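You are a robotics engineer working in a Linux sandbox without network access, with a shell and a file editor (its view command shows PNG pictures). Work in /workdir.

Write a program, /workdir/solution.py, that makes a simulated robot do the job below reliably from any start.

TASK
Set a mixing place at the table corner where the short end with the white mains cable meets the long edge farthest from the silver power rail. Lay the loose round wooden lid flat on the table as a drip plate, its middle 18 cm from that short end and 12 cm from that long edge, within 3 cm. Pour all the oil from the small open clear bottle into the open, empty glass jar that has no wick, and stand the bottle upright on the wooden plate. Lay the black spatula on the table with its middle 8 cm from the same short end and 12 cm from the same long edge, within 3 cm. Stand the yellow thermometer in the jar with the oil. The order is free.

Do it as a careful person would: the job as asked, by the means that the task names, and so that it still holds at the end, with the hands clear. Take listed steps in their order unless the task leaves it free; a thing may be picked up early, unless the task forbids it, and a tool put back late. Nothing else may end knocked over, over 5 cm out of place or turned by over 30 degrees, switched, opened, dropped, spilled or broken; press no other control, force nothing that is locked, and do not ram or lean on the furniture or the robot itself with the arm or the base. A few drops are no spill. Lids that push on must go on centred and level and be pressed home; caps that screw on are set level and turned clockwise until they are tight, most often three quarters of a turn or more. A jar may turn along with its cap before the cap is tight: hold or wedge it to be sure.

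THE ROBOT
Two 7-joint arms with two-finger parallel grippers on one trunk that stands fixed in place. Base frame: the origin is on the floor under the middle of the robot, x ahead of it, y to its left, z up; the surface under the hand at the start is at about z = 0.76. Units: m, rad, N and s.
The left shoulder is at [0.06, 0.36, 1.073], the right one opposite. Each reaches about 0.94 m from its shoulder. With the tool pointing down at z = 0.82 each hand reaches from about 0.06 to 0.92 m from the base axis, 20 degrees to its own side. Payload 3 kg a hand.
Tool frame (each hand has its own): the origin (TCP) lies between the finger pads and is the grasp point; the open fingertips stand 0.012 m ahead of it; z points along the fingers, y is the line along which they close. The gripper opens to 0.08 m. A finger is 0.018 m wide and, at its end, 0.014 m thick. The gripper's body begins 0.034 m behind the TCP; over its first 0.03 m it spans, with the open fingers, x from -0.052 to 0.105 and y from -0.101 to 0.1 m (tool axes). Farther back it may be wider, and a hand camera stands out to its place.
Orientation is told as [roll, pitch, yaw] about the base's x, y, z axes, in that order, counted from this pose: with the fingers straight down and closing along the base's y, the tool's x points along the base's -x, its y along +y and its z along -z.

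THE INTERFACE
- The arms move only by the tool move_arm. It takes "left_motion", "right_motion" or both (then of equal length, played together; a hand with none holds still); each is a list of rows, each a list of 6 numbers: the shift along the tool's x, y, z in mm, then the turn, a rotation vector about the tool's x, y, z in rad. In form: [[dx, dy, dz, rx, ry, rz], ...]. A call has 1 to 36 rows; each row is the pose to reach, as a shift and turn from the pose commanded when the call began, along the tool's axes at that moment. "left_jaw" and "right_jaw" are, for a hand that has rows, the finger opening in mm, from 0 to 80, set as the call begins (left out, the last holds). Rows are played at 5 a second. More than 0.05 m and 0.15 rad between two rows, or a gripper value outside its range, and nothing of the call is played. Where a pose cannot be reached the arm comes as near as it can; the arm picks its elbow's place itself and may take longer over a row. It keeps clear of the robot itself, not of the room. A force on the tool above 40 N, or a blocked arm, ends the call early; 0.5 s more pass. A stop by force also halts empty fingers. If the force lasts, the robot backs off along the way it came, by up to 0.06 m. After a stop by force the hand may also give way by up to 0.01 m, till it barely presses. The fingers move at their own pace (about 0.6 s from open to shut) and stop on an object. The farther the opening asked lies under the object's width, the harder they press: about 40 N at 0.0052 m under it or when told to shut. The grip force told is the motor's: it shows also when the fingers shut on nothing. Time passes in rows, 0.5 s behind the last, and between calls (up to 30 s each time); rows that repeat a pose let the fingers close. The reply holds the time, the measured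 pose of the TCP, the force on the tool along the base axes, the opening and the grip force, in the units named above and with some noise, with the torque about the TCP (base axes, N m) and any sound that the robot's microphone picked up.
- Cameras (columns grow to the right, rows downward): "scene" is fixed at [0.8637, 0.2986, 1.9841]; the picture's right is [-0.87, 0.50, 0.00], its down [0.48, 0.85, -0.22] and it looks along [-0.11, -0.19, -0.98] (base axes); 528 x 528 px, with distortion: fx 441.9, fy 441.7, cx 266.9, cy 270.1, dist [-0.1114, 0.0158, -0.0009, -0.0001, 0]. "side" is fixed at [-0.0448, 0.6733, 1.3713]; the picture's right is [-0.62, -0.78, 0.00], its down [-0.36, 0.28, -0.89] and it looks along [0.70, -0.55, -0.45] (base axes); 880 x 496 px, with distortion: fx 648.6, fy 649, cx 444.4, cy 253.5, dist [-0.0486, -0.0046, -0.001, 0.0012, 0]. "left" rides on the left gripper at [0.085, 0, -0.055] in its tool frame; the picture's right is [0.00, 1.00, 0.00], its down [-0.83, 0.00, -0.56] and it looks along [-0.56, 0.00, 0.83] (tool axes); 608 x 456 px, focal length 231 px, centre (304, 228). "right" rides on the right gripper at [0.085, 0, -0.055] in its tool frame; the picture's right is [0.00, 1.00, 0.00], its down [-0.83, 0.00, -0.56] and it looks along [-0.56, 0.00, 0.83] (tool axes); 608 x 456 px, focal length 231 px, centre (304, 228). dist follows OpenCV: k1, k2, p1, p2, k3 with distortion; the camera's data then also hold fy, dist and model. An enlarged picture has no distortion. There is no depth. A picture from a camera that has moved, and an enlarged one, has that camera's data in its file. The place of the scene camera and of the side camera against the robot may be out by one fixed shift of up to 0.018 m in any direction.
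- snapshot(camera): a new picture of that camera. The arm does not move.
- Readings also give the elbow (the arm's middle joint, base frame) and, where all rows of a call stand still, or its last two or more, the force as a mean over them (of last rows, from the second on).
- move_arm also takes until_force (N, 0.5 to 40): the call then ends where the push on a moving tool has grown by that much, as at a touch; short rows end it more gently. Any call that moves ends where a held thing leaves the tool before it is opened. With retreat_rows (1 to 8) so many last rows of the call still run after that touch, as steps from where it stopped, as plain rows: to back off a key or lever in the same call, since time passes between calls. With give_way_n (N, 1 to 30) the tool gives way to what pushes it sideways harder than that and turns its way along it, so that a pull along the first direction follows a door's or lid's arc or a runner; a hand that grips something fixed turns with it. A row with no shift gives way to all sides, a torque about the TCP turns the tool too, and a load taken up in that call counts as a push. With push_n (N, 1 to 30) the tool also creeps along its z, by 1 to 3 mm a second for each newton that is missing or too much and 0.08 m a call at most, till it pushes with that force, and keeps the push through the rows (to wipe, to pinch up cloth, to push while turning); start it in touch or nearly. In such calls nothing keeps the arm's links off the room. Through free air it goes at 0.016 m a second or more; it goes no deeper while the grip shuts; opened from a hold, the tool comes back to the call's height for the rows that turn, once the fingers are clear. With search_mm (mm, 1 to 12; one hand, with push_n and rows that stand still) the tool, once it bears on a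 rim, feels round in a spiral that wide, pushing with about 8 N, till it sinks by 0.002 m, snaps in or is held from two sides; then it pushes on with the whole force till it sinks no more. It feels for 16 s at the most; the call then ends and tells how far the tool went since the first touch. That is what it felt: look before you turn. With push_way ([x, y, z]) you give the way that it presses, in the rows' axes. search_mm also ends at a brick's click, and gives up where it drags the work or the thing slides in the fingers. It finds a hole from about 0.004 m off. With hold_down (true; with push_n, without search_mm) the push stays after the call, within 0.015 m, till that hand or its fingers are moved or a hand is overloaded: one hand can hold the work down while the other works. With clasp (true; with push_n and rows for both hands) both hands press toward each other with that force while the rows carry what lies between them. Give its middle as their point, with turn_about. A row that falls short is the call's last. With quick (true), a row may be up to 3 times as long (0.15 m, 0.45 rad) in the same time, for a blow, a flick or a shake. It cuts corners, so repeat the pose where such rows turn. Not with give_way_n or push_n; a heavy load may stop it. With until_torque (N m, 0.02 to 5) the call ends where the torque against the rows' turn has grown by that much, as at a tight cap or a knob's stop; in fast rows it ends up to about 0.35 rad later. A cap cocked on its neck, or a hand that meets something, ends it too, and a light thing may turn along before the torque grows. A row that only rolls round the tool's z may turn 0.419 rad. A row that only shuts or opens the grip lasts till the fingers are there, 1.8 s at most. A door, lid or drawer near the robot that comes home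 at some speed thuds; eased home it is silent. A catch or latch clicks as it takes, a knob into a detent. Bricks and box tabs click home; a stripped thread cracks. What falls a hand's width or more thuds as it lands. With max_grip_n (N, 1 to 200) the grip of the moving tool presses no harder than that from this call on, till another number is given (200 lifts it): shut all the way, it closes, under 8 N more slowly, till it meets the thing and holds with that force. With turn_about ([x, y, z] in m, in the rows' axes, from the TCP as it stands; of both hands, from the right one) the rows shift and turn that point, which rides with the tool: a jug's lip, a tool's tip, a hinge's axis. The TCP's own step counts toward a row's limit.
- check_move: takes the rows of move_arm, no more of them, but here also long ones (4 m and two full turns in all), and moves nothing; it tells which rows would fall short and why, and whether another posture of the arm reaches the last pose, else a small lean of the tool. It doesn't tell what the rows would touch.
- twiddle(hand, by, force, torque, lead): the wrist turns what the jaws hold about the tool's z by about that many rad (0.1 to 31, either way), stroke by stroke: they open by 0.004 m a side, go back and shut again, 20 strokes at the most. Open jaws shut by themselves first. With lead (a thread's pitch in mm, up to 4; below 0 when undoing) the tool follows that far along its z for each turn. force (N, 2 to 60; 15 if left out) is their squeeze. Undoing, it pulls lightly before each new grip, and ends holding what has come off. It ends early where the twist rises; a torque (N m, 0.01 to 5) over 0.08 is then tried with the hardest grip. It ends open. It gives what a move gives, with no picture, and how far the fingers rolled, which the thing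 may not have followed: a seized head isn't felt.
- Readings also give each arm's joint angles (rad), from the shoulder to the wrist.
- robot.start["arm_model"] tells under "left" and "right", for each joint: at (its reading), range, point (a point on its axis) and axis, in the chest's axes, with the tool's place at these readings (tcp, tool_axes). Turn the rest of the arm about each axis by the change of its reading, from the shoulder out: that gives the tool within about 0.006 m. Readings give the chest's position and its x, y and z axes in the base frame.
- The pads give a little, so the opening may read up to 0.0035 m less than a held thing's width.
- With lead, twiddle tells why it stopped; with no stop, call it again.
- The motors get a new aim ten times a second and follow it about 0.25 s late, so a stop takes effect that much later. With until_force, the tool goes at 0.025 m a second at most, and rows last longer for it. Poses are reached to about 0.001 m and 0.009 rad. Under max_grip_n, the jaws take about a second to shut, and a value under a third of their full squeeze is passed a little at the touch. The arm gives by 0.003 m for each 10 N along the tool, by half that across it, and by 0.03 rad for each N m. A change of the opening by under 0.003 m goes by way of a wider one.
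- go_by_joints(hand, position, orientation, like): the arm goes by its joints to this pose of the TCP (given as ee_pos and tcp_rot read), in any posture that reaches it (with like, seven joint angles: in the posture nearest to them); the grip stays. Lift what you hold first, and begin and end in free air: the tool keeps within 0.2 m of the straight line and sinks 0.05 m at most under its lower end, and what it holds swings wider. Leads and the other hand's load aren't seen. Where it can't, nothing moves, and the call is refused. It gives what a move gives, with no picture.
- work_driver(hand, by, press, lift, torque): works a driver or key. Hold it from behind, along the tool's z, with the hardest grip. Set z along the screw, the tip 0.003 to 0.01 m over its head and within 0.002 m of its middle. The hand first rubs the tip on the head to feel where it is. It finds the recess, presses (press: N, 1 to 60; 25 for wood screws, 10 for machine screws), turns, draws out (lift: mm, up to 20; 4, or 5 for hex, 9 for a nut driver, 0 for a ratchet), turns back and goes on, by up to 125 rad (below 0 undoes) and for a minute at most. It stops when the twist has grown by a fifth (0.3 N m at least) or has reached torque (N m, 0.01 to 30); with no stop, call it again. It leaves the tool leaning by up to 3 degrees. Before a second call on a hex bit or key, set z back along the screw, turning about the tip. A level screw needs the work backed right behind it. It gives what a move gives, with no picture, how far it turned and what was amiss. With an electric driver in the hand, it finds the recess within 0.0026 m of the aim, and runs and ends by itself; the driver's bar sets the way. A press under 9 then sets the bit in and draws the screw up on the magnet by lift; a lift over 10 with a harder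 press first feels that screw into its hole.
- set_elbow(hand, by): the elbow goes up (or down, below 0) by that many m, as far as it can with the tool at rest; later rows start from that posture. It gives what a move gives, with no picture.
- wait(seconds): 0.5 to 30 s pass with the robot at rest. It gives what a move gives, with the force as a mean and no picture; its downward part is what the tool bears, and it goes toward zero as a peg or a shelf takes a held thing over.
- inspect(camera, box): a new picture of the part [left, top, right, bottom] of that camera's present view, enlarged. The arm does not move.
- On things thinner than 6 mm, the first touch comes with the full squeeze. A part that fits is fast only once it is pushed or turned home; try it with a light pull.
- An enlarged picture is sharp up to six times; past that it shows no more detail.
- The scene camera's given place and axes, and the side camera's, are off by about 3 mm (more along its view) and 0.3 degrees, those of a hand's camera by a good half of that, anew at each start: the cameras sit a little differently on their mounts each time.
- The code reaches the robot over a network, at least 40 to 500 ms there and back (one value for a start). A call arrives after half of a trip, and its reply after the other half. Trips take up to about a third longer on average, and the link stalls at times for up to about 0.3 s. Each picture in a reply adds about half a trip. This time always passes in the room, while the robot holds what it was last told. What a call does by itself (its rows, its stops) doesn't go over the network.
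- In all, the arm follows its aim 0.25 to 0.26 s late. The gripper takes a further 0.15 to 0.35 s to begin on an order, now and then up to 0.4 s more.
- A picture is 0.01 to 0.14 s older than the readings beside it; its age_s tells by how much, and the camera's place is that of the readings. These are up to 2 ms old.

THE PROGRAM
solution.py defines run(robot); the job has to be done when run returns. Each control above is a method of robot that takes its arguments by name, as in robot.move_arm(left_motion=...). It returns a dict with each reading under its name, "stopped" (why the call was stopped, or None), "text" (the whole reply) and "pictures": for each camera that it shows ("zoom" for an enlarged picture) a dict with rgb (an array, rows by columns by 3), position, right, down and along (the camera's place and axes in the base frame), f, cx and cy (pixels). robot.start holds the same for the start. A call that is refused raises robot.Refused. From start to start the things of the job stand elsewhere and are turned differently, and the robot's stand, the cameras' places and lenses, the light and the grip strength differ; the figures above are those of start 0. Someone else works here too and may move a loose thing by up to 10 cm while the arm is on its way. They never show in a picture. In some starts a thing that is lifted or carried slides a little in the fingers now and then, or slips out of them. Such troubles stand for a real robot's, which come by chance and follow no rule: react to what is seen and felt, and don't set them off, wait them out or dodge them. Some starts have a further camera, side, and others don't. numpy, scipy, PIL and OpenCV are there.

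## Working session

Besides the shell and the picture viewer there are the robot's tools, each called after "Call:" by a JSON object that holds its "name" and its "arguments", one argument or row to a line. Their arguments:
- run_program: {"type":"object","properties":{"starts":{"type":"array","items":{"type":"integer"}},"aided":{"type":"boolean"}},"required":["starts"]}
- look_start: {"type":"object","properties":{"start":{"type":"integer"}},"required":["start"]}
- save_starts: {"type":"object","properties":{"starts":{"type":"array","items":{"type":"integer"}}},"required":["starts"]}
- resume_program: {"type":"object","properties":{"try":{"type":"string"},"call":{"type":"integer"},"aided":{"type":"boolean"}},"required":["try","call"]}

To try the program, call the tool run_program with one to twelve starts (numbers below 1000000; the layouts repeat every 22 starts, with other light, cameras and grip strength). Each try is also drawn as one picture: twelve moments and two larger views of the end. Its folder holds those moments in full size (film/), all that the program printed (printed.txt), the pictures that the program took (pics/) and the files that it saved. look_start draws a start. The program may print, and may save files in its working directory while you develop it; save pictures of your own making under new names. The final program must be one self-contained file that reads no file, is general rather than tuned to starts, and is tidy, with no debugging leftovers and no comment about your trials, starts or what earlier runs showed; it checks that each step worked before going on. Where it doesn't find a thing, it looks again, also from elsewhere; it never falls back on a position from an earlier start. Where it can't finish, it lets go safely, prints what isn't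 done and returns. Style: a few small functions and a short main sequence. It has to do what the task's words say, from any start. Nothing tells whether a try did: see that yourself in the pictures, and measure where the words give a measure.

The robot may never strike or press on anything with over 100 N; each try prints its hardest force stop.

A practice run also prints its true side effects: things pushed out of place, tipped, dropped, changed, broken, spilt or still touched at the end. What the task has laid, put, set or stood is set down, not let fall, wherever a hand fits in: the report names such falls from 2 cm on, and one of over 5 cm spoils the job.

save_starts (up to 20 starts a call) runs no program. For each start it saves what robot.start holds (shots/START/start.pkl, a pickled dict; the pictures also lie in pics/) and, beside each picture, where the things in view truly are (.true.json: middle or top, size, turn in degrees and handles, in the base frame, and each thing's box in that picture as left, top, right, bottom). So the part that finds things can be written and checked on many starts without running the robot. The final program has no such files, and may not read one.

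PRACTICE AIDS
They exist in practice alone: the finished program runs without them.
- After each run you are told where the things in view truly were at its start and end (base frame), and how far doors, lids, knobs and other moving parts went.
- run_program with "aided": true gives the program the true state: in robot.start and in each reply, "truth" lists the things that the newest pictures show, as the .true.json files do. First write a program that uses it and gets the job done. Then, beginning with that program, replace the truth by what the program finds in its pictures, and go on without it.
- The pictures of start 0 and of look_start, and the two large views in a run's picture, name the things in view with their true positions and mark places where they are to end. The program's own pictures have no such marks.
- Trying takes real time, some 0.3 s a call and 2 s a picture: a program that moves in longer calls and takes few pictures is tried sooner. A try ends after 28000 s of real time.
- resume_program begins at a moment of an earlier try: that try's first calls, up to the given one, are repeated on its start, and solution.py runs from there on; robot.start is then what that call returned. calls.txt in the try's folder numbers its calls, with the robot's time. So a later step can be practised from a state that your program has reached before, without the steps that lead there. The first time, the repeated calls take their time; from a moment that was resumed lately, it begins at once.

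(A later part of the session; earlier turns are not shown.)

```bash
cd /workdir; cat src/b_motion.py; cat src/z_dev.py; ls runs/044_start300; cut -c1-230 runs/044_start300/log.txt | head -130
```

```text
# ---------------------------------------------------------------- geometry

def rotation(pose):
    """Tool axes (as columns) of one pose or an array of poses."""
    pose = np.asarray(pose, float)
    angles = pose[..., [4, 3]].reshape(-1, 2)
    return (Rotation.from_euler("yz", angles).as_matrix() @ DOWN).reshape(*pose.shape[:-1], 3, 3)


def heading(angle):
    return np.stack([np.cos(angle), np.sin(angle), np.zeros_like(angle)], -1)


def tool_pose(point, yaw, pitch, in_tool=(0, 0, 0)):
    """The pose that brings the tool-frame point `in_tool` to `point`."""
    pose = np.array([*point, yaw, pitch], float)
    pose[:3] -= rotation(pose) @ np.asarray(in_tool, float)
    return pose


def backed(pose, distance):
    """The pose drawn back along the fingers."""
    return tool_pose(pose[:3], pose[3], pose[4], (0, 0, distance))


def raised(pose, z):
    return pose + UP * max(0.0, z - pose[2])


def to_tool(pose, points):
    return (np.asarray(points) - pose[:3]) @ rotation(pose)


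def from_tool(pose, points):
    """Tool-frame points in the base frame, for one pose or an array of poses."""
    return points @ rotation(pose).swapaxes(-1, -2) + pose[..., None, :3]


def placed(points, places):
    """A thing's own points in the base frame, for one place or an array of places."""
    places = np.asarray(places, float)
    places = places.reshape(*places.shape[:-1], *[1] * (points.ndim - 1), 4)
    flat = (points[..., 0] + 1j * points[..., 1]) * np.exp(1j * places[..., 3])
    return np.stack([flat.real + places[..., 0], flat.imag + places[..., 1], points[..., 2] + places[..., 2]], -1)


def posed(hold, place):
    """The pose of the tool when it holds a thing at this place."""
    return np.array([*placed(hold[:3], place), hold[3] + place[3], hold[4]])


def apart(a, b):
    return np.hypot(a[..., 0] - b[..., 0], a[..., 1] - b[..., 1])


def wrapped(angle):
    return np.angle(np.exp(1j * angle))


def difference(a, b):
    """How much two places differ, a turn counted as the way that a point 5 cm out goes."""
    return apart(a, b) + 0.05 * abs(wrapped(a[3] - b[3]))


def sweep(keys, step, turn):
    """Poses along straight lines through the key poses (last axis but one)."""
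    keys = np.asarray(keys, float)
    poses = []
    for k in range(1, keys.shape[-2]):
        start, change = keys[..., k - 1, :], keys[..., k, :] - keys[..., k - 1, :]
        count = int(np.ceil(max(np.linalg.norm(change[..., :3], axis=-1).max() / step,
                                np.linalg.norm(change[..., 3:], axis=-1).max() / turn, 1)))
        poses += [start + change * i / count for i in range(1, count + 1)]
    return np.stack(poses, -2)


def box_grid(low, high, spacing):
    ticks = [np.linspace(a, b, int(np.ceil((b - a) / spacing)) + 1) for a, b in zip(low, high)]
    return np.array(list(itertools.product(*ticks)))


def box_points(low, high):
    """Points on the faces of a box."""
    grid = box_grid(low, high, 0.025)
    return grid[(np.isclose(grid, low) | np.isclose(grid, high)).any(1)]


CAMERA_OUTLINE = ((0.045, -0.078), (0.06, -0.072), (0.076, -0.057), (0.094, -0.046), (0.111, -0.068), (0.092, -0.08))
BODY = np.vstack([box_points((-0.021, -0.101, -0.060), (0.021, 0.101, -0.035)),
                  box_points((-0.029, -0.101, -0.105), (0.029, 0.101, -0.080)),
                  box_points((-0.052, -0.017, -0.082), (-0.030, 0.017, -0.044)),
                  box_points((0.020, -0.080, -0.140), (0.068, 0.080, -0.115)),
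                  [(x, y, z) for x, z in CAMERA_OUTLINE for y in (-0.013, 0, 0.013)]])
WRIST_RADII = np.array([0.058, 0.058, 0.048, 0.06, 0.046, 0.046, 0.05])


def finger_points(gap):
    finger = np.vstack([box_points((-0.009, gap / 2, -0.007), (0.009, gap / 2 + 0.014, 0.012)),
                        box_points((-0.010, gap / 2 + 0.01, -0.034), (0.010, gap / 2 + 0.026, -0.02))])
    return np.vstack([finger, finger * [1, -1, 1]])


def clearance(points, obstacles):
    """Distance of each point from the nearest upright cylinder (x, y, radius, top)."""
    nearest = np.full(points.shape[:-1], np.inf)
    for x, y, radius, top in obstacles:
        beside = np.hypot(points[..., 0] - x, points[..., 1] - y) - radius
        above = points[..., 2] - top
        both = (beside > 0) & (above > 0)
        nearest = np.minimum(nearest, np.where(both, np.hypot(beside, above), np.maximum(beside, above)))
    return nearest


# ---------------------------------------------------------------- arms

class Arm:
    """One arm: its model for planning and the calls that move it."""

    def __init__(self, robot, name, readings):
        self.robot, self.name, self.readings = robot, name, readings
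        model = robot.start["arm_model"][name]
        chest = np.array(robot.start["chest position"])
        self.side = 1 if name == "left" else -1
        self.zero, self.limits = np.array(model["at"]), np.array(model["range"])
        self.points, self.axes = np.array(model["point"]) + chest, np.array(model["axis"])
        self.tcp, self.tool_axes = np.array(model["tcp"]) + chest, np.array(model["tool_axes"]).T
        self.take_up_aim(0.0)
        self.first_pose = self.pose

    def read(self, what):
        return np.array(self.readings[f"{self.name}_{what}"])

    def take_up_aim(self, yaw_near):
        """Take the measured pose for the commanded one, as the robot does at a stop."""
        _, pitch, yaw = turn = self.read("tcp_rot")
        self.aim = np.array([*self.read("ee_pos"), yaw_near + wrapped(yaw - yaw_near), pitch])
        self.aim_axes = Rotation.from_euler("xyz", turn).as_matrix() @ DOWN

    @property
    def pose(self):
        return np.array([*self.read("ee_pos"), *self.aim[3:]])

    @property
    def holding(self):
        return self.read("grip_force") > 5 and self.read("finger_gap") > 0.004

    @property
    def twisted(self):
        """Whether the shoulder has turned over, which leaves its joints little room."""
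        return np.abs(self.read("joint angles")[[0, 2]]).max() > 1.5

    def yaws(self, point):
        """The tool yaws over `point` that the last joint allows."""
        bearing = np.arctan2(*(point[:2] - self.points[0, :2])[::-1])
        return bearing - self.side * deg(np.arange(-135, 226, 15))

    def kinematics(self, joints):
        """Joint points, joint axes, TCP and tool axes for an array of postures."""
        turn, shift = np.eye(3)[None], np.zeros((len(joints), 3))
        points, axes = [], []
        for point, axis, angle in zip(self.points, self.axes, (joints - self.zero).T):
            points.append(turn @ point + shift)
            turn = turn @ Rotation.from_rotvec(np.outer(angle, axis)).as_matrix()
            shift = points[-1] - turn @ point
            axes.append(turn @ axis)
        return np.stack(points, 1), np.stack(axes, 1), turn @ self.tcp + shift, turn @ self.tool_axes

    def step_to(self, goals, joints):
        """Postures for poses near the given ones, the room left in their joints and the parts of their wrists."""
        goal_axes = rotation(goals)
        for _ in range(4):
            points, axes, tcp, tool = self.kinematics(joints)
            twist = Rotation.from_matrix(goal_axes @ tool.transpose(0, 2, 1)).as_rotvec()
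            miss = np.hstack([goals[:, :3] - tcp, 0.3 * twist])
            jacobian = np.concatenate([np.cross(axes, tcp[:, None] - points), 0.3 * axes], 2)
            inverse = jacobian @ np.linalg.inv(jacobian.transpose(0, 2, 1) @ jacobian + 2e-4 * np.eye(6))
            drift = -0.05 * joints * [0, 0, 1, 0, 0, 0, 0] * (np.abs(joints) < 1.6)
            rest = miss - np.einsum("nji,nj->ni", jacobian, drift)
            joints = joints + np.clip(drift + np.einsum("nji,ni->nj", inverse, rest), -0.4, 0.4)
            joints = np.clip(joints, *self.limits.T)
        room = np.minimum(joints - self.limits[:, 0], self.limits[:, 1] - joints).min(1)
        bent = np.minimum(joints[:, 3] - 0.45, joints[:, 5] + 0.05)
        room = np.where(np.linalg.norm(miss, axis=1) < 0.004, np.minimum(room, bent), -1)
        wrist, forearm, bulge = points[:, 5], points[:, 3] - points[:, 5], -self.side * 0.075 * axes[:, 5]
        parts = [wrist, wrist + bulge, wrist + bulge + 0.25 * forearm, wrist + 0.5 * forearm,
                 *(tcp - back * tool[:, :, 2] for back in (0.14, 0.19, 0.24))]
        return joints, room, np.stack(parts, 1)

    def judge(self, routes, joints, obstacles, gap, load=None):
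        """How cramped each route of key poses is, and its last posture; infinite if blocked or out of reach.

        The load, as points in the tool's axes, is checked over the first five key poses.
        """
        paths = np.concatenate([routes[:, :1], sweep(routes, 0.045, 0.25)], 1)
        joints, alive = np.tile(joints, (len(paths), 1)), np.arange(len(paths))
        room, wrists = np.zeros(paths.shape[:2]), np.zeros((*paths.shape[:2], len(WRIST_RADII), 3))
        for k in range(paths.shape[1]):
            if len(alive):
                joints[alive], room[alive, k], wrists[alive, k] = self.step_to(paths[alive, k], joints[alive])
                alive = alive[room[alive, k] > np.minimum(0.06, room[alive, 0] - 0.02)]
        cost, loaded = np.full(len(routes), np.inf), 1 + sweep(routes[:, :5], 0.045, 0.25).shape[1]
        for i in alive:
            body = from_tool(paths[i], BODY)
            free = np.min([clearance(body, obstacles).min(1), body[..., 2].min(1) - TABLE + 0.005,
                           clearance(from_tool(paths[i], finger_points(gap)), obstacles).min(1) + 0.004,
                           (np.minimum(clearance(wrists[i], obstacles), wrists[i, ..., 2] - TABLE) - WRIST_RADII).min(1)], 0)
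            if load is not None:
                free[:loaded] = np.minimum(free[:loaded], clearance(from_tool(paths[i, :loaded], load), obstacles).min(1))
            if free.min() > min(0.004, free[0] - 0.002):
                cost[i] = 10 * max(0, 1 - free.min() / 0.03) ** 2 + 8 * max(0, 1 - room[i].min() / 0.5) ** 2
        travel = np.abs(np.diff(routes, axis=1))
        return cost + 0.2 * travel[..., 3].sum(1) + np.hypot(travel[..., 0], travel[..., 1]).sum(1), joints

    def rows(self, poses):
        """The poses as shifts and turns from the commanded pose, in the tool's axes."""
        shifts = (poses[:, :3] - self.aim[:3]) @ self.aim_axes * 1000
        return np.hstack([shifts, Rotation.from_matrix(self.aim_axes.T @ rotation(poses)).as_rotvec()]).tolist()

    def reaches(self, route):
        """Whether the robot itself finds the whole route within reach."""
        rows = self.rows(sweep([self.aim, *route], 1.0, 1.0))
        return "fall short" not in self.robot.check_move(**{self.name + "_motion": rows})["text"]

    def move(self, route, step=0.035, turn=0.12, jaw=None, **options):
        """Go through the key poses. Returns why the robot stopped early, or None."""
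        poses = sweep([self.aim, *route, route[-1]], step, turn)
        if jaw is not None:
            options[self.name + "_jaw"] = 1000 * jaw
        for part in np.array_split(poses, int(np.ceil(len(poses) / min(36, 3.0 / turn)))):
            reply = self.robot.move_arm(**{self.name + "_motion": self.rows(part)}, **options)
            self.readings.update(reply)
            measured = Rotation.from_euler("xyz", self.read("tcp_rot"))
            twists = Rotation.from_matrix(DOWN @ rotation(part).swapaxes(1, 2)) * measured
            misses = np.linalg.norm(part[:, :3] - self.read("ee_pos"), axis=1) + 0.2 * twists.magnitude()
            if reply["stopped"] or misses[-1] > 0.018:
                self.take_up_aim(part[misses.argmin(), 3])
                return reply["stopped"] or "out of reach"
            self.aim, self.aim_axes = part[-1].copy(), rotation(part[-1])
        return None

    def go(self, route, **options):
        """Go through the key poses in free air; raises Trouble unless the last one is reached."""
        stopped = self.move(route, **options)
        if stopped:
            raise Trouble(f"the {self.name} hand did not get there: {stopped}")

    def swing_to(self, pose):
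        """Go to a pose high above the table by the joints, into a posture like the first one."""
        self.move([raised(self.aim, SAFE + 0.12)])
        try:
            self.readings.update(self.robot.go_by_joints(
                hand=self.name, position=pose[:3].tolist(), orientation=[0.0, pose[4], pose[3]], like=self.zero.tolist()))
            self.aim, self.aim_axes = pose.copy(), rotation(pose)
        except self.robot.Refused:
            self.go([pose])

    def settle(self, pose, step=0.005):
        """Go to a pose, and let later moves make up for what it is missed by."""
        self.go([pose], step=step)
        self.aim[:3] = self.read("ee_pos")

    def grip(self, gap, force=200):
        """Set the fingers and return the opening that they reach."""
        self.readings.update(self.robot.move_arm(**{
            self.name + "_motion": [[0] * 6] * 7, self.name + "_jaw": 1000 * gap, "max_grip_n": force}))
        return float(self.read("finger_gap"))

    def ease_off(self, gap):
        """Open the fingers and draw them just clear of what they held."""
        self.grip(gap)
        self.move([backed(self.aim, 0.021)], step=0.003)

    def withdraw(self):
        away = backed(self.aim, 0.04)
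        self.move([away, raised(away, SAFE)], step=0.02)




# ---------------------------------------------------------------- development only
import pickle as _pickle, time as _time, sys as _sys
_NAMES = {"lid": "wooden lid", "jar": "candle jar", "bottle": "oil bottle", "thermometer": "thermometer", "spatula": "spatula"}
_LOG = open('log.txt', 'w', buffering=1)
def _say(*a): print(*a, file=_LOG)
def _true_place(t, n):
    p = np.array([*t['centre'][:2], TABLE]); a = deg(t.get('yaw', 0))
    if n == 'thermometer': a -= np.pi / 2; p = p - 0.069 * heading(a)
    return np.array([*p, a if KINDS[n].long else 0])
class Spy:
    def __init__(s, robot):
        s.r = robot; s.start = robot.start; s.Refused = robot.Refused; s.n = 0; s.known = {}; s.note('start', {}, robot.start)
    def note(s, name, kw, r):
        ch = []
        for t in r.get('truth', []):
            if t['name'] in _NAMES.values():
                o = s.known.get(t['name'])
                if o is None or np.abs(np.subtract(o['centre'], t['centre'])).max() > 0.0015 or abs(o.get('tilt', 0) - t.get('tilt', 0)) > 1:
                    ch.append(f"{t['name']} {t['centre']} y{t.get('yaw')} t{t.get('tilt')}")
                s.known[t['name']] = t
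        line = f"{s.n} t={r.get('t')} {name} " + ' '.join(f'{k}={v}' for k, v in kw.items() if not k.endswith('_motion'))
        if name == 'move_arm':
            for h in [h for h in HANDS if h + '_motion' in kw]:
                line += f" {h}[{len(kw[h+'_motion'])}] p{r[h+'_ee_pos']} r{r[h+'_tcp_rot']} F{r[h+'_contact_force']} gap {r[h+'_finger_gap']} g{r[h+'_grip_force']} q{r[h+'_joint angles']}"
        if name in ('set_elbow', 'go_by_joints'): h = kw['hand']; line += f" p{r[h+'_ee_pos']} r{r[h+'_tcp_rot']} q{r[h+'_joint angles']}"
< truncated lines 305-332 >
...1000, 1)} deg {np.round(np.degrees(d[3:]), 1)} now {np.round(r[0], 4)}'); _keep('hold', picture, name=name, pose=pose, hold=hold); return r
_find_swing = find_swing
def find_swing(*a):
    r = _find_swing(*a); _say(f'   SWING {np.degrees(r):.0f}'); return r
def plan_grasp(bench, name, legs):
    t = _time.time(); r = _plan_grasp(bench, name, legs); _say(f'   GRASP {name} {r[0].name} {np.round(r[1], 3)} angle {r[2]:.2f} {_time.time() - t:.0f}s'); return r
def plan_carry(bench, leg, **goal):
    t = _time.time(); r = _plan_carry(bench, leg, **goal); _say(f'   CARRY {leg.__name__} z {r[0][2]:.3f} mid {np.round(r[1][:2], 3)} to {np.round(r[3], 3)} {_time.time() - t:.0f}s'); return r
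_clings = clings
def clings(bench, arm, name, rest):
    r = _clings(bench, arm, name, rest); _say(f'   CLINGS {name} {r}'); return r
_oil_tint = oil_tint
def oil_tint(bench):
    r = _oil_tint(bench); _say(f'   TINT {r:.3f}'); return r
def _survey2(self):
    _survey(self); _say('   SURVEY undone', self.undone(), 'corner', np.round(self.corner, 3), 'fixtures', [(n, np.round(p[:2], 3).tolist()) for n, p in self.fixtures], 'shifts', {k: np.round(v, 4).tolist() for k, v in self.shifts.items()})
Bench.survey = _survey2
_init = Trouble.__init__
Trouble.__init__ = lambda self, *a: (_say('   TROUBLE', *a), _init(self, *a))[1]
def run(robot):
    global _spy
    _spy = Spy(robot); _run(_spy)
calls.txt
film
film.png
k_001_find_jar.pkl
k_004_hold_bott.pkl
k_005_find_jar.pkl
k_008_hold_bott.pkl
k_009_find_jar.pkl
k_012_find_jar.pkl
k_013_find_lid.pkl
k_014_find_lid.pkl
k_017_hold_bott.pkl
k_018_find_lid.pkl
k_025_find_bott.pkl
k_027_find_bott.pkl
k_031_find_bott.pkl
k_031_find_jar.pkl
k_031_find_lid.pkl
k_031_find_spat.pkl
k_031_find_ther.pkl
k_035_find_bott.pkl
k_037_find_bott.pkl
k_039_find_bott.pkl
k_042_find_jar.pkl
k_045_hold_bott.pkl
k_046_find_jar.pkl
k_049_find_jar.pkl
k_050_find_lid.pkl
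k_053_hold_bott.pkl
k_054_find_lid.pkl
k_061_find_bott.pkl
k_063_find_bott.pkl
k_067_find_bott.pkl
k_067_find_jar.pkl
k_067_find_lid.pkl
k_067_find_spat.pkl
k_067_find_ther.pkl
k_071_find_bott.pkl
k_073_find_bott.pkl
k_075_find_bott.pkl
k_078_find_jar.pkl
k_081_hold_bott.pkl
k_082_find_jar.pkl
k_085_find_jar.pkl
k_086_find_lid.pkl
k_089_hold_bott.pkl
k_090_find_lid.pkl
k_097_find_bott.pkl
k_099_find_bott.pkl
k_103_find_bott.pkl
k_103_find_jar.pkl
k_103_find_lid.pkl
k_104_find_bott.pkl
k_105_find_bott.pkl
k_105_find_spat.pkl
k_105_find_ther.pkl
k_109_find_bott.pkl
k_111_find_bott.pkl
k_113_find_bott.pkl
k_116_find_jar.pkl
k_119_hold_bott.pkl
k_120_find_jar.pkl
k_125_find_jar.pkl
k_130_hold_bott.pkl
k_132_find_jar.pkl
k_133_find_lid.pkl
k_136_hold_bott.pkl
k_137_find_lid.pkl
k_145_find_bott.pkl
k_147_find_bott.pkl
k_151_find_bott.pkl
k_151_find_jar.pkl
k_151_find_lid.pkl
k_151_find_spat.pkl
k_154_find_ther.pkl
k_158_find_ther.pkl
k_160_find_ther.pkl
k_162_find_ther.pkl
k_165_find_jar.pkl
k_166_find_bott.pkl
k_170_hold_ther.pkl
k_171_find_jar.pkl
k_172_find_jar.pkl
k_187_find_bott.pkl
k_187_find_jar.pkl
k_187_find_lid.pkl
k_187_find_spat.pkl
log.txt
pics
printed.txt
solution.py
0 t=154.8 start 
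      TRUTH wooden lid [0.407, -0.037, 0.768] y-142.0 t0; oil bottle [0.426, 0.032, 0.813] y43.0 t5; candle jar [0.468, 0.11, 0.8] y-82.0 t0; spatula [0.336, -0.107, 0.764] y-47.0 t4; thermometer [0.666, 0.225, 0.775] y-135.0 t90
1 t=None inspect camera=scene box=[273, 180, 373, 280]
   FIND jar d=1.36 reach=0.125 fits 1.05/0.41/0.34 err right -0.5 xy 0.7,0.0 0.2s
2 t=None check_move  every row is in reach
   CARRY to_pour z 0.871 mid [0.421 0.033] to [ 0.42   0.031  0.868 -2.12   1.082] 2s
3 t=158.0 move_arm  left[5] p[0.4198, 0.0316, 0.8679] r[0.007, 1.082, -2.112] F[-0.2, 0.7, -1.8] gap 0.0391 g40.7 q[0.571, 0.559, 0.518, 2.063, -1.082, 1.585, -0.396]
      TRUTH oil bottle [0.424, 0.03, 0.813] y43.0 t5
4 t=None inspect camera=left box=[31, 142, 576, 456]
   HOLD bottle fit 1.22 change mm [ 0.4 -0.5 24.4] deg [ 0. -0.] now [ 2.1000e-03 -5.0000e-04  9.9300e-02  0.0000e+00  1.0821e+00]
   SWING -0
5 t=None inspect camera=left box=[48, 60, 560, 456]
   FIND jar d=0.23 reach=0.125 fits 0.83/0.48/0.38 err right 0.1 xy 1.7,2.8 0.4s
6 t=None check_move  every row is in reach
   CARRY to_pour z 0.895 mid [0.421 0.032] to [ 0.422  0.033  0.902 -2.114  1.082] 2s
7 t=162.4 move_arm  left[9] p[0.4214, 0.0335, 0.9021] r[-0.011, 1.082, -2.119] F[0.0, 0.1, -1.3] gap 0.0391 g40.8 q[0.555, 0.483, 0.534, 2.075, -1.044, 1.607, -0.456]
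      TRUTH oil bottle [0.425, 0.032, 0.847] y43.0 t5
8 t=None inspect camera=left box=[32, 142, 576, 456]
   HOLD bottle fit 1.14 change mm [ 0.  -0.2  0.4] deg [ 0. -0.] now [ 2.1000e-03 -2.0000e-04  9.9700e-02  0.0000e+00  1.0821e+00]
   SWING -0
9 t=None inspect camera=left box=[95, 92, 511, 456]
   FIND jar d=0.26 reach=0.125 fits 0.77/0.53/0.40 err right -0.1 xy 0.5,1.0 0.2s
10 t=None check_move  every row is in reach
   CARRY to_pour z 0.902 mid [0.421 0.033] to [ 0.42   0.032  0.902 -2.118  1.082] 2s
11 t=165.9 move_arm  left[5] p[0.42, 0.032, 0.9018] r[-0.011, 1.082, -2.119] F[0.5, 0.5, -0.8] gap 0.0391 g41.1 q[0.559, 0.485, 0.536, 2.073, -1.04, 1.609, -0.454]
      TRUTH oil bottle [0.423, 0.031, 0.846] y43.0 t5
12 t=None inspect camera=scene box=[274, 181, 374, 280]
   FIND jar d=1.36 reach=0.125 fits 1.05/0.43/0.33 err right -0.7 xy 0.7,-0.3 0.2s
13 t=None inspect camera=scene box=[254, 148, 348, 237]
   FIND lid d=1.40 reach=0.125 fits 0.44/0.22/0.21 err right -2.4 xy 2.5,-1.0 0.1s
14 t=None inspect camera=scene box=[281, 173, 369, 261]
   FIND lid d=1.40 reach=0.014 fits 0.38 err right -2.8 xy 2.5,-1.5 0.1s
15 t=None check_move  every row is in reach
   CARRY to_rest z 0.902 mid [ 0.413 -0.003] to [ 0.406 -0.039  0.898 -2.162  1.082] 1s
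16 t=170.9 move_arm  left[15] p[0.4057, -0.0384, 0.8985] r[0.002, 1.077, -2.157] F[0.6, -1.0, -1.7] gap 0.0391 g41.3 q[0.674, 0.614, 0.541, 1.881, -1.051, 1.696, -0.468]
      TRUTH oil bottle [0.409, -0.04, 0.843] y41.0 t5
17 t=None inspect camera=left box=[29, 142, 575, 456]
   HOLD bottle fit 1.10 change mm [-1.5 -0.8 -3.4] deg [ 0. -0.] now [ 6.0000e-04 -8.0000e-04  9.5900e-02  0.0000e+00  1.0821e+00]
   SWING -0
18 t=None inspect camera=scene box=[254, 148, 348, 237]
   FIND lid d=1.40 reach=0.125 fits 0.81/0.34/0.26 err right -1.7 xy 2.5,0.0 0.1s
19 t=None check_move  every row is in reach
   CARRY to_rest z 0.898 mid [ 0.406 -0.039] to [ 0.406 -0.039  0.898 -2.162  1.082] 1s
20 t=174.0 move_arm  left[5] p[0.4057, -0.0383, 0.8985] r[0.002, 1.077, -2.157] F[-0.7, -0.6, -1.8] gap 0.0391 g41.5 q[0.674, 0.614, 0.541, 1.881, -1.051, 1.696, -0.468]
21 t=175.0 move_arm  left[2] p[0.4057, -0.0384, 0.8985] r[0.002, 1.077, -2.157] F[0.9, -0.1, -1.2] gap 0.0391 g41.5 q[0.674, 0.614, 0.541, 1.881, -1.051, 1.696, -0.468]
22 t=178.7 move_arm until_force=3 left[15] p[0.4058, -0.0394, 0.8792] r[0.0, 1.077, -2.159] F[0.3, -0.7, -0.4] gap 0.0391 g40.9 q[0.665, 0.663, 0.552, 1.868, -1.075, 1.696, -0.44] STOPPED stopped in row 15 (left hand): the force o
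      TRUTH oil bottle [0.409, -0.041, 0.824] y41.0 t5
23 t=181.2 move_arm left_jaw=70.0 max_grip_n=200 left[7] p[0.4058, -0.0394, 0.8792] r[0.0, 1.077, -2.159] F[-0.4, -0.4, -0.6] gap 0.07 g0.1 q[0.665, 0.663, 0.552, 1.868, -1.075, 1.695, -0.44]
      TRUTH oil bottle [0.413, -0.043, 0.822] y41.0 t0
24 t=183.6 move_arm  left[9] p[0.395, -0.0544, 0.8886] r[0.0, 1.077, -2.159] F[0.4, 0.5, 0.3] gap 0.07 g0.1 q[0.693, 0.67, 0.56, 1.829, -1.056, 1.731, -0.447]
25 t=None inspect camera=left box=[204, 192, 402, 393]
   FIND bottle d=0.21 reach=0.02 fits 0.84 err right 0.0 xy 0.8,1.2 0.2s
   FIND bottle d=0.20 reach=0.02 fits 0.85/0.16/0.14 err right 0.0 xy 0.5,1.1 0.2s
   CLINGS bottle False
26 t=186.7 move_arm  left[10] p[0.3755, -0.0833, 1.0295] r[0.0, 1.077, -2.159] F[-0.2, 0.3, 0.3] gap 0.07 g0.0 q[0.733, 0.485, 0.611, 1.726, -0.965, 1.909, -0.628]
27 t=None inspect camera=left box=[247, 232, 360, 347]
   FIND bottle d=0.36 reach=0.04 fits 0.90/0.24 err right 0.0 xy 1.5,2.0 0.1s
28 t=None check_move  every row is in reach
29 t=192.0 move_arm left_jaw=80.0 left[19] p[0.4192, 0.5, 1.1208] r[-0.002, -0.344, -1.222] F[-0.8, 0.6, -0.5] gap 0.0802 g0.0 q[0.08, -0.597, -0.522, 2.468, 0.065, 1.213, -1.606]
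30 t=193.0 set_elbow hand=left by=0.2 p[0.4193, 0.5, 1.1209] r[0.0, -0.342, -1.222] q[-0.045, -0.562, -0.414, 2.468, 0.134, 1.218, -1.669]
31 t=None inspect camera=scene box=[133, 98, 416, 369]
   FIND lid d=1.40 reach=0.02 fits 0.99/0.34 err right -2.3 xy 2.5,-0.8 0.1s
   FIND jar d=1.36 reach=0.02 fits 1.01/0.43/0.36 err right -0.7 xy 0.5,-0.5 0.0s
   FIND bottle d=1.38 reach=0.02 fits 0.59/0.28/0.24 err right 0.0 xy 5.3,-0.5 0.0s
   FIND spatula d=1.44 reach=0.02 fits 0.96 err right -2.1 xy 3.0,-0.1 a 0.9 0.2s
   FIND thermometer d=1.31 reach=0.02 fits  0.0s
   FIND thermometer d=1.35 reach=0.45 fits 0.83 err right -0.4 xy 1.6,1.0 a 2.8 0.6s
   SURVEY undone ['bottle', 'thermometer'] corner [ 0.191 -0.078  0.76 ] fixtures [('melter', [0.81, -0.098]), ('melter', [0.895, 0.108]), ('closed jar', [0.81, 0.035])] shifts {'left': 0.0011, 'right': -0.0014, 'scene': [0.012, 0
32 t=None check_move  every row is in reach
   GRASP bottle left [0.002 0.    0.075 0.    1.082] angle -1.63 12s
33 t=201.7 move_arm left_jaw=70.0 left[2] p[0.4192, 0.4999, 1.121] r[0.0, -0.342, -1.222] F[0.4, -0.8, -0.1] gap 0.0701 g0.1 q[-0.045, -0.562, -0.415, 2.466, 0.134, 1.218, -1.669]
34 t=206.3 move_arm  left[19] p[0.4098, -0.0942, 1.0293] r[-0.003, 1.085, -1.632] F[-0.2, 0.0, 0.1] gap 0.0701 g0.1 q[0.785, 0.845, 0.559, 1.115, -0.819, 2.314, -0.431]
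35 t=None inspect camera=left box=[256, 242, 357, 341]
   FIND bottle d=0.36 reach=0.03 fits 0.86 err right 0.0 xy 0.0,2.2 0.1s
36 t=208.7 move_arm  left[7] p[0.4106, -0.0957, 0.8801] r[-0.003, 1.085, -1.632] F[-0.2, 0.0, 0.5] gap 0.0701 g0.0 q[0.775, 1.04, 0.538, 1.161, -0.827, 2.121, -0.3]
37 t=None inspect camera=left box=[202, 150, 399, 334]
   FIND bottle d=0.21 reach=0.03 fits 0.86/0.33 err right 0.0 xy 0.5,1.0 0.3s
38 t=211.0 move_arm  left[6] p[0.4113, -0.0747, 0.8685] r[-0.003, 1.085, -1.632] F[-0.1, -0.7, 0.5] gap 0.0701 g0.0 q[0.723, 0.993, 0.543, 1.288, -0.817, 2.058, -0.267]
39 t=None inspect camera=left box=[207, 176, 399, 355]
   FIND bottle d=0.20 reach=0.02 fits 0.88 err right 0.0 xy 0.3,1.2 0.2s
40 t=214.6 move_arm until_force=3 left[13] p[0.4136, -0.0437, 0.8517] r[-0.005, 1.085, -1.634] F[0.4, -0.2, 0.5] gap 0.0701 g0.0 q[0.641, 0.949, 0.567, 1.436, -0.827, 1.983, -0.227]
41 t=217.2 move_arm left_jaw=0 max_grip_n=200 left[7] p[0.4136, -0.0437, 0.8518] r[-0.003, 1.085, -1.632] F[0.0, 0.0, 0.5] gap 0.038 g40.8 q[0.641, 0.949, 0.567, 1.438, -0.827, 1.983, -0.227]
42 t=None inspect camera=scene box=[274, 181, 374, 280]
   FIND jar d=1.36 reach=0.125 fits 1.06/0.41/0.35 err right -0.7 xy 0.7,-0.3 0.2s
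43 t=None check_move  every row is in reach
   CARRY to_pour z 0.871 mid [ 0.428 -0.011] to [ 0.443  0.022  0.868 -1.856  1.082] 2s
44 t=222.3 move_arm  left[17] p[0.4427, 0.0229, 0.8686] r[-0.004, 1.085, -1.855] F[0.5, -0.1, -1.6] gap 0.0395 g41.4 q[0.497, 0.724, 0.581, 1.808, -0.984, 1.787, -0.342]
      TRUTH oil bottle [0.441, 0.02, 0.821] y29.0 t4
45 t=None inspect camera=left box=[27, 142, 571, 456]
   HOLD bottle fit 1.21 change mm [-1.1 -0.2 17.6] deg [ 0. -0.] now [ 6.0000e-04 -2.0000e-04  9.2400e-02  0.0000e+00  1.0821e+00]
   SWING 0
46 t=None inspect camera=left box=[46, 61, 555, 456]
   FIND jar d=0.23 reach=0.125 fits 0.87/0.50 err right -0.4 xy 0.5,3.3 0.4s
47 t=None check_move  every row is in reach
   CARRY to_pour z 0.888 mid [0.443 0.024] to [ 0.443  0.026  0.885 -1.852  1.082] 2s
48 t=226.4 move_arm  left[7] p[0.4438, 0.0256, 0.8862] r[-0.005, 1.087, -1.855] F[1.2, 0.5, -1.9] gap 0.0395 g41.0 q[0.468, 0.693, 0.613, 1.824, -0.983, 1.806, -0.358]
      TRUTH oil bottle [0.442, 0.023, 0.838] y29.0 t4
49 t=None inspect camera=scene box=[274, 181, 374, 281]
   FIND jar d=1.36 reach=0.125 fits 1.05/0.42/0.34 err right -0.7 xy 0.7,-0.3 0.2s
50 t=None inspect camera=scene box=[254, 148, 348, 237]
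   FIND lid d=1.40 reach=0.125 fits 0.23/0.22/0.21 err right -58.8 xy 28.8,-53.8 0.1s
51 t=None check_move  every row is in reach
   CARRY to_rest z 0.888 mid [ 0.425 -0.006] to [ 0.407 -0.038  0.891 -1.9    1.082] 1s
52 t=231.2 move_arm  left[15] p[0.4073, -0.0376, 0.8914] r[0.0, 1.086, -1.895] F[0.9, -0.1, -1.9] gap 0.0395 g41.1 q[0.604, 0.77, 0.625, 1.682, -0.96, 1.894, -0.346]
      TRUTH oil bottle [0.405, -0.041, 0.844] y26.0 t4
53 t=None inspect camera=left box=[27, 143, 572, 456]
   HOLD bottle fit 1.20 change mm [-0.  -0.2  0. ] deg [ 0. -0.] now [ 6.0000e-04 -2.0000e-04  9.2400e-02  0.0000e+00  1.0821e+00]
   SWING 0
54 t=None inspect camera=scene box=[254, 148, 348, 237]
   FIND lid d=1.40 reach=0.125 fits 0.68/0.25/0.24 err right -1.5 xy 2.5,0.3 0.1s
55 t=None check_move  every row is in reach
   CARRY to_rest z 0.891 mid [ 0.407 -0.038] to [ 0.407 -0.038  0.891 -1.9    1.082] 1s
56 t=234.3 move_arm  left[5] p[0.4073, -0.0375, 0.8913] r[-0.002, 1.086, -1.897] F[-0.6, 0.5, -1.9] gap 0.0395 g41.4 q[0.604, 0.77, 0.625, 1.682, -0.96, 1.894, -0.346]
57 t=235.3 move_arm  left[2] p[0.4073, -0.0375, 0.8913] r[-0.002, 1.086, -1.897] F[0.1, 1.1, -1.1] gap 0.0395 g41.2 q[0.604, 0.77, 0.625, 1.682, -0.96, 1.894, -0.346]
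58 t=239.2 move_arm until_force=3 left[15] p[0.4074, -0.0378, 0.8715] r[-0.002, 1.086, -1.895] F[-0.6, 0.3, 0.1] gap 0.0395 g41.2 q[0.616, 0.806, 0.609, 1.672, -0.97, 1.874, -0.328] STOPPED stopped in row 15 (left hand): the force
      TRUTH oil bottle [0.405, -0.041, 0.824] y26.0 t4
59 t=241.6 move_arm left_jaw=70.0 max_grip_n=200 left[7] p[0.4074, -0.0378, 0.8716] r[0.0, 1.086, -1.895] F[0.4, -0.4, 0.2] gap 0.0693 g0.1 q[0.616, 0.806, 0.609, 1.672, -0.97, 1.874, -0.328]
      TRUTH oil bottle [0.403, -0.043, 0.822] y26.0 t0
60 t=243.8 move_arm  left[8] p[0.4011, -0.0555, 0.881] r[-0.002, 1.085, -1.904] F[0.2, 0.5, -0.2] gap 0.0693 g0.1 q[0.653, 0.82, 0.611, 1.618, -0.963, 1.909, -0.344]
61 t=None inspect camera=left box=[193, 187, 410, 402]
   FIND bottle d=0.21 reach=0.02 fits 0.79 err right 0.0 xy 2.2,2.0 0.2s
   FIND bottle d=0.20 reach=0.02 fits 0.82/0.11 err right 0.0 xy 0.6,1.4 0.1s
   CLINGS bottle False
62 t=247.1 move_arm  left[11] p[0.3887, -0.089, 1.0301] r[-0.002, 1.084, -1.904] F[-0.1, 0.3, -1.0] gap 0.0693 g0.1 q[0.728, 0.665, 0.634, 1.459, -0.909, 2.128, -0.518]
63 t=None inspect camera=left box=[246, 235, 360, 349]
   FIND bottle d=0.36 reach=0.04 fits 0.86 err right 0.0 xy -0.5,2.2 0.1s
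64 t=None check_move  every row is in reach
65 t=252.6 move_arm left_jaw=80.0 left[20] p[0.4224, 0.5006, 1.1194] r[0.0, -0.351, -1.23] F[-0.1, 0.0, -0.3] gap 0.0799 g0.0 q[-0.049, -0.546, -0.414, 2.461, 0.148, 1.216, -1.688]
66 t=253.7 set_elbow hand=left by=0.2 p[0.4225, 0.5006, 1.1194] r[0.0, -0.349, -1.23] q[-0.243, -0.511, -0.246, 2.456, 0.241, 1.236, -1.772]
67 t=None inspect camera=scene box=[133, 98, 416, 369]
```

```bash
cd /workdir; cut -c1-200 runs/044_start300/log.txt | sed -n '130,290p' | grep -v -E 'inspect|check_move|FIND'
```

```text
   SURVEY undone ['bottle', 'thermometer'] corner [ 0.191 -0.078  0.76 ] fixtures [('melter', [0.81, -0.098]), ('melter', [0.895, 0.108]), ('closed jar', [0.81, 0.035])] shifts {'left': 0.0011, 'right
   GRASP bottle left [0.002 0.    0.075 0.    1.082] angle -1.65 12s
69 t=261.5 move_arm left_jaw=70.0 left[2] p[0.4225, 0.5006, 1.1195] r[0.0, -0.349, -1.23] F[-0.2, 0.0, 0.0] gap 0.0694 g0.1 q[-0.243, -0.511, -0.246, 2.456, 0.239, 1.236, -1.772]
70 t=266.1 move_arm  left[19] p[0.3976, -0.0961, 1.0306] r[-0.007, 1.08, -1.658] F[0.5, 0.1, -1.0] gap 0.0694 g0.1 q[0.693, 0.869, 0.744, 1.154, -0.895, 2.353, -0.368]
72 t=268.6 move_arm  left[8] p[0.3974, -0.0948, 0.8796] r[-0.007, 1.08, -1.66] F[0.2, 0.8, 0.0] gap 0.0694 g0.0 q[0.688, 1.058, 0.696, 1.222, -0.911, 2.15, -0.236]
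74 t=271.0 move_arm  left[6] p[0.4011, -0.0749, 0.8682] r[-0.007, 1.079, -1.66] F[0.1, 0.6, -0.4] gap 0.0694 g0.1 q[0.632, 1.025, 0.698, 1.326, -0.904, 2.096, -0.211]
76 t=274.6 move_arm until_force=3 left[13] p[0.403, -0.0437, 0.8524] r[-0.007, 1.08, -1.66] F[0.3, 0.8, 0.1] gap 0.0694 g0.1 q[0.543, 0.988, 0.723, 1.473, -0.915, 2.032, -0.169]
77 t=277.0 move_arm left_jaw=0 max_grip_n=200 left[7] p[0.403, -0.0438, 0.8519] r[-0.007, 1.079, -1.66] F[-0.5, 0.3, 0.5] gap 0.0387 g40.8 q[0.543, 0.99, 0.721, 1.473, -0.915, 2.03, -0.169]
   CARRY to_pour z 0.871 mid [ 0.423 -0.01 ] to [ 0.443  0.025  0.868 -1.852  1.082] 2s
80 t=282.0 move_arm  left[17] p[0.4434, 0.0245, 0.868] r[-0.002, 1.082, -1.859] F[0.2, -0.3, -1.2] gap 0.0405 g40.8 q[0.354, 0.796, 0.757, 1.81, -1.077, 1.868, -0.297]
      TRUTH oil bottle [0.442, 0.024, 0.821] y16.0 t2
   HOLD bottle fit 1.18 change mm [ 0.8  0.2 16.1] deg [ 0. -0.] now [2.5000e-03 2.0000e-04 9.1000e-02 0.0000e+00 1.0821e+00]
   SWING 0
   CARRY to_pour z 0.887 mid [0.443 0.024] to [ 0.442  0.024  0.884 -1.852  1.082] 3s
84 t=286.1 move_arm  left[7] p[0.4427, 0.0247, 0.8843] r[-0.002, 1.082, -1.859] F[0.1, 0.6, -1.8] gap 0.0405 g40.8 q[0.347, 0.761, 0.766, 1.819, -1.061, 1.876, -0.314]
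      TRUTH oil bottle [0.441, 0.024, 0.837] y16.0 t2
   CARRY to_rest z 0.887 mid [ 0.424 -0.008] to [ 0.406 -0.039  0.89  -1.9    1.082] 1s
88 t=290.8 move_arm  left[15] p[0.4059, -0.0384, 0.8901] r[-0.002, 1.079, -1.909] F[0.8, 0.1, -1.2] gap 0.0405 g41.4 q[0.487, 0.84, 0.787, 1.682, -1.051, 1.965, -0.304]
      TRUTH oil bottle [0.404, -0.039, 0.843] y13.0 t2
   HOLD bottle fit 1.16 change mm [-1.5 -0.2 -1.1] deg [ 0. -0.] now [ 1.0000e-03 -2.0000e-04  8.9900e-02  0.0000e+00  1.0821e+00]
   SWING -1
   CARRY to_rest z 0.890 mid [ 0.406 -0.039] to [ 0.406 -0.039  0.89  -1.9    1.082] 1s
92 t=293.8 move_arm  left[5] p[0.406, -0.0384, 0.8901] r[-0.002, 1.079, -1.909] F[-0.4, 0.1, -1.3] gap 0.0405 g41.3 q[0.487, 0.84, 0.787, 1.682, -1.051, 1.965, -0.304]
93 t=294.8 move_arm  left[2] p[0.406, -0.0384, 0.8901] r[-0.002, 1.079, -1.909] F[-0.3, -0.2, -1.6] gap 0.0405 g41.8 q[0.487, 0.84, 0.787, 1.682, -1.051, 1.965, -0.304]
94 t=298.7 move_arm until_force=3 left[15] p[0.4064, -0.0395, 0.8699] r[0.0, 1.079, -1.908] F[-1.2, 0.4, 0.5] gap 0.0405 g41.1 q[0.503, 0.876, 0.766, 1.669, -1.063, 1.946, -0.288] STOPPED stopped in r
      TRUTH oil bottle [0.405, -0.04, 0.823] y13.0 t2
95 t=301.1 move_arm left_jaw=70.0 max_grip_n=200 left[7] p[0.4064, -0.0395, 0.8699] r[0.0, 1.079, -1.908] F[0.1, -0.2, 0.1] gap 0.0694 g0.1 q[0.503, 0.876, 0.766, 1.669, -1.063, 1.946, -0.288]
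      TRUTH oil bottle [0.403, -0.041, 0.822] y13.0 t0
96 t=303.3 move_arm  left[8] p[0.4003, -0.0566, 0.8799] r[0.0, 1.079, -1.908] F[0.0, -0.4, 0.0] gap 0.0694 g0.0 q[0.545, 0.888, 0.764, 1.611, -1.051, 1.979, -0.302]
   CLINGS bottle False
98 t=306.4 move_arm  left[10] p[0.3883, -0.0906, 1.0305] r[-0.002, 1.079, -1.91] F[-0.2, 0.0, -0.3] gap 0.0694 g0.1 q[0.613, 0.733, 0.819, 1.445, -0.995, 2.196, -0.473]
101 t=311.9 move_arm left_jaw=80.0 left[20] p[0.4185, 0.4996, 1.1202] r[0.001, -0.351, -1.22] F[0.7, 0.1, 0.1] gap 0.0795 g0.1 q[-0.26, -0.527, -0.234, 2.468, 0.244, 1.236, -1.766]
102 t=312.9 set_elbow hand=left by=0.2 p[0.4183, 0.4995, 1.1206] r[0.002, -0.349, -1.22] q[-0.26, -0.529, -0.234, 2.468, 0.243, 1.236, -1.766]
   SURVEY undone ['bottle', 'thermometer'] corner [ 0.191 -0.078  0.76 ] fixtures [('melter', [0.81, -0.098]), ('melter', [0.895, 0.108]), ('closed jar', [0.81, 0.035])] shifts {'left': 0.0011, 'right
   GRASP bottle left [0.002 0.    0.075 0.    1.082] angle -1.64 12s
107 t=321.3 move_arm left_jaw=70.0 left[2] p[0.4183, 0.4995, 1.1205] r[0.002, -0.349, -1.22] F[0.2, -0.3, -0.1] gap 0.0695 g0.0 q[-0.26, -0.529, -0.234, 2.468, 0.243, 1.236, -1.766]
108 t=325.7 move_arm  left[19] p[0.3984, -0.0934, 1.0301] r[0.007, 1.08, -1.637] F[-0.9, 0.2, 0.4] gap 0.0695 g0.0 q[0.677, 0.871, 0.759, 1.162, -0.897, 2.354, -0.349]
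110 t=328.1 move_arm  left[7] p[0.3986, -0.0923, 0.8799] r[-0.004, 1.086, -1.646] F[0.2, -0.5, -0.8] gap 0.0695 g0.0 q[0.674, 1.066, 0.712, 1.218, -0.92, 2.162, -0.225]
112 t=330.4 move_arm  left[6] p[0.4015, -0.0722, 0.8678] r[-0.004, 1.086, -1.646] F[-0.1, 0.7, -0.6] gap 0.0695 g0.0 q[0.602, 1.045, 0.742, 1.325, -0.93, 2.121, -0.188]
114 t=334.0 move_arm until_force=3 left[13] p[0.4032, -0.0408, 0.8524] r[-0.003, 1.084, -1.646] F[-0.1, -0.2, -0.6] gap 0.0695 g0.0 q[0.525, 0.998, 0.744, 1.473, -0.923, 2.046, -0.154]
115 t=336.6 move_arm left_jaw=0 max_grip_n=200 left[7] p[0.4032, -0.0408, 0.8524] r[-0.003, 1.084, -1.646] F[-0.6, 0.6, 0.0] gap 0.0378 g40.8 q[0.525, 0.998, 0.744, 1.473, -0.923, 2.046, -0.155]
   CARRY to_pour z 0.871 mid [ 0.423 -0.008] to [ 0.443  0.025  0.868 -1.852  1.082] 2s
118 t=341.7 move_arm  left[17] p[0.4423, 0.0253, 0.8695] r[0.002, 1.087, -1.845] F[0.4, 0.0, -2.0] gap 0.0378 g40.9 q[0.337, 0.81, 0.78, 1.803, -1.084, 1.89, -0.284]
      TRUTH oil bottle [0.443, 0.026, 0.839] y2.0 t0
   HOLD bottle fit 1.20 change mm [0.  0.2 1.1] deg [ 0. -0.] now [1.8000e-03 2.0000e-04 7.6500e-02 0.0000e+00 1.0821e+00]
   SWING -1
   CARRY to_pour z 0.871 mid [0.443 0.025] to [ 0.443  0.025  0.868 -1.852  1.082] 3s
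122 t=345.4 move_arm  left[5] p[0.4423, 0.0255, 0.8691] r[0.002, 1.087, -1.846] F[0.2, -0.2, -1.3] gap 0.0378 g40.5 q[0.339, 0.81, 0.778, 1.805, -1.082, 1.888, -0.284]
   TINT 0.079
124 t=349.0 move_arm  left[14] p[0.4584, 0.0776, 0.8779] r[0.0, 0.129, -1.85] F[0.4, -0.4, -2.4] gap 0.0378 g41.2 q[-0.602, 0.548, 1.232, 2.342, -0.888, 0.873, -0.579]
      TRUTH oil bottle [0.452, 0.054, 0.86] y-5.0 t55
126 t=355.1 move_arm  left[26] p[0.4614, 0.0915, 0.8765] r[-0.002, -0.482, -1.848] F[0.4, 1.0, -2.0] gap 0.0378 g41.6 q[-0.988, 0.927, 1.312, 2.466, -0.829, 0.562, -0.901]
      TRUTH oil bottle [0.453, 0.063, 0.876] y-16.0 t90
127 t=359.3 move_arm  left[18] p[0.4683, 0.1157, 0.8812] r[0.007, -1.145, -1.857] F[0.6, 0.2, -0.9] gap 0.038 g41.1 q[-1.264, 1.494, 1.25, 2.452, -0.569, 0.628, -1.435]
      TRUTH oil bottle [0.462, 0.093, 0.899] y-27.0 t128
128 t=370.0 wait seconds=10 F[-0.3, 0.0, -0.7] [0.7, 0.5, -0.1] T[0.04, -0.01, -0.02] [0.02, -0.01, 0.0]
129 t=376.6 move_arm  left[30] p[0.4425, 0.0257, 0.8694] r[0.005, 1.084, -1.845] F[-0.3, -0.5, -1.6] gap 0.038 g40.7 q[0.361, 0.787, 0.747, 1.812, -1.065, 1.864, -0.293]
      TRUTH oil bottle [0.443, 0.026, 0.84] y2.0 t0
   HOLD bottle fit 1.17 change mm [0.  0.  0.8] deg [ 0. -0.] now [0.0018 0.     0.0762 0.     1.0821]
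   SWING 0
   TINT 0.006
   CARRY to_rest z 0.871 mid [ 0.425 -0.007] to [ 0.406 -0.039  0.874 -1.9    1.082] 1s
135 t=382.1 move_arm  left[15] p[0.4065, -0.0383, 0.8745] r[0.005, 1.081, -1.887] F[-0.1, 0.8, -0.5] gap 0.038 g40.2 q[0.515, 0.859, 0.747, 1.669, -1.038, 1.943, -0.288]
      TRUTH oil bottle [0.407, -0.038, 0.845] y-1.0 t0
   HOLD bottle fit 1.13 change mm [ 0.   0.  -0.8] deg [ 0. -0.] now [0.0018 0.     0.0746 0.     1.0821]
   SWING -2
   CARRY to_rest z 0.874 mid [ 0.406 -0.039] to [ 0.406 -0.039  0.874 -1.9    1.082] 1s
139 t=385.2 move_arm  left[5] p[0.4065, -0.0383, 0.8746] r[0.005, 1.081, -1.887] F[0.8, 0.9, -1.6] gap 0.038 g40.5 q[0.515, 0.859, 0.747, 1.669, -1.038, 1.943, -0.288]
140 t=386.2 move_arm  left[2] p[0.4065, -0.0383, 0.8746] r[0.005, 1.081, -1.887] F[0.9, -0.9, -1.4] gap 0.038 g41.4 q[0.515, 0.859, 0.747, 1.669, -1.038, 1.943, -0.288]
141 t=389.8 move_arm until_force=3 left[15] p[0.4073, -0.0382, 0.8531] r[0.005, 1.08, -1.895] F[-0.1, -0.6, -1.2] gap 0.038 g41.2 q[0.522, 0.901, 0.735, 1.658, -1.063, 1.925, -0.274]
      TRUTH oil bottle [0.407, -0.038, 0.823] y-1.0 t0
142 t=391.1 move_arm until_force=3 left[15] p[0.4072, -0.0384, 0.8523] r[0.003, 1.08, -1.898] F[0.1, 0.9, 0.2] gap 0.038 g41.4 q[0.524, 0.901, 0.735, 1.658, -1.063, 1.923, -0.274] STOPPED stopped in r
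143 t=393.5 move_arm left_jaw=70.0 max_grip_n=200 left[7] p[0.4067, -0.0382, 0.8524] r[0.005, 1.08, -1.898] F[-0.3, -0.2, -0.5] gap 0.07 g0.0 q[0.524, 0.901, 0.735, 1.66, -1.061, 1.923, -0.272]
144 t=396.0 move_arm  left[9] p[0.4005, -0.056, 0.8625] r[-0.01, 1.084, -1.901] F[0.6, -0.2, 0.3] gap 0.07 g0.1 q[0.567, 0.918, 0.731, 1.59, -1.042, 1.967, -0.29]
   CLINGS bottle False
146 t=399.5 move_arm  left[12] p[0.3886, -0.0902, 1.0306] r[-0.01, 1.084, -1.901] F[0.4, 0.1, -0.4] gap 0.07 g0.1 q[0.627, 0.737, 0.799, 1.428, -0.983, 2.206, -0.473]
149 t=405.2 move_arm left_jaw=80.0 left[20] p[0.417, 0.4982, 1.1228] r[0.004, -0.345, -1.222] F[-0.3, 0.6, -0.4] gap 0.0799 g0.0 q[-0.243, -0.538, -0.246, 2.47, 0.232, 1.239, -1.756]
150 t=406.1 set_elbow hand=left by=0.2 p[0.417, 0.4982, 1.1227] r[0.004, -0.345, -1.223] q[-0.243, -0.538, -0.244, 2.47, 0.232, 1.239, -1.754]
```

```bash
cd /workdir; for f in $(ls -d runs/0[0-4]*/ ); do [ -f $f/log.txt ] && grep -H "HOLD bottle" $f/log.txt | awk -F'change mm' '{split($2,a,/[][]/); n=split(a[2],b," "); if (b[3]>5 || b[3]<-5 || b[1]>5 || b[1]<-5) print $1, a[2]}'; done | sed 's/log.txt:   HOLD bottle//' | tail -40; echo; grep -l "HOLD bottle" runs/*/log.txt | wc -l
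```

```text
runs/016_start16// fit 1.26   0.  -0.5 -5.6
runs/016_start17// fit 1.27  -0.7 -0.2 -8.2
runs/018_start24// fit 1.21  -2.2  0.5 -7.1
runs/018_start27// fit 1.19   2.3 -0.2 -6. 
runs/018_start28// fit 1.21   0.   0.  -7.1
runs/018_start30// fit 1.24   0.7  0.  -6.4
runs/019_start33// fit 1.22   0.  -0.2  7.9
runs/019_start33// fit 1.24   1.1 -0.2  9. 
runs/019_start33// fit 1.16  -0.4 -0.2  7.5
runs/019_start36// fit 1.16   1.5  0.  -6. 
runs/019_start36// fit 1.17   1.1  0.2 -5.3
runs/019_start36// fit 1.30   2.3  0.2 -5.3
runs/020_start40// fit 1.21  -0.7 -0.2 -5.6
runs/020_start40// fit 1.28  -0.7  0.  -6.7
runs/020_start40// fit 1.33   0.  -0.2 -7.9
runs/020_start40// fit 1.03  -5.6  0.2  7.9
runs/020_start42// fit 1.25   0.4 -0.2 -5.2
runs/020_start42// fit 1.29   0.4 -0.2 -5.6
runs/020_start42// fit 1.05   6.  -0.2 -4.1
runs/020_start42// fit 1.31   1.5  0.  -5.2
runs/020_start42// fit 1.26   1.9  0.  -5.2
runs/021_start40// fit 1.16   0.8 -0.2 -6. 
runs/021_start40// fit 1.19   1.1 -0.5 -6.7
runs/021_start40// fit 1.13   2.6 -0.5 -5.2
runs/021_start42// fit 1.14   0.8  0.  -6. 
runs/022_start41// fit 1.13   1.1 -0.2 -5.3
runs/022_start44// fit 1.16   1.5 -1.5 -6.4
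runs/022_start44// fit 1.20   1.1 -1.8 -6.7
runs/022_start46// fit 1.25  -0.4  0.  -5.2
runs/023_start48// fit 1.16   0.  0. -6.
runs/028_start219// fit 1.25   0.  -0.5 -6.8
runs/028_start219// fit 1.18  -0.7 -0.5 -6.4
runs/028_start219// fit 1.27  -0.4 -0.8 -7.1
runs/036_start221// fit 1.16   1.1 -1.2 -5.2
runs/043_start300// fit 1.21   0.8  0.  23.6
runs/044_start300// fit 1.22   0.4 -0.5 24.4
runs/044_start300// fit 1.21  -1.1 -0.2 17.6
runs/044_start300// fit 1.18   0.8  0.2 16.1

63
```

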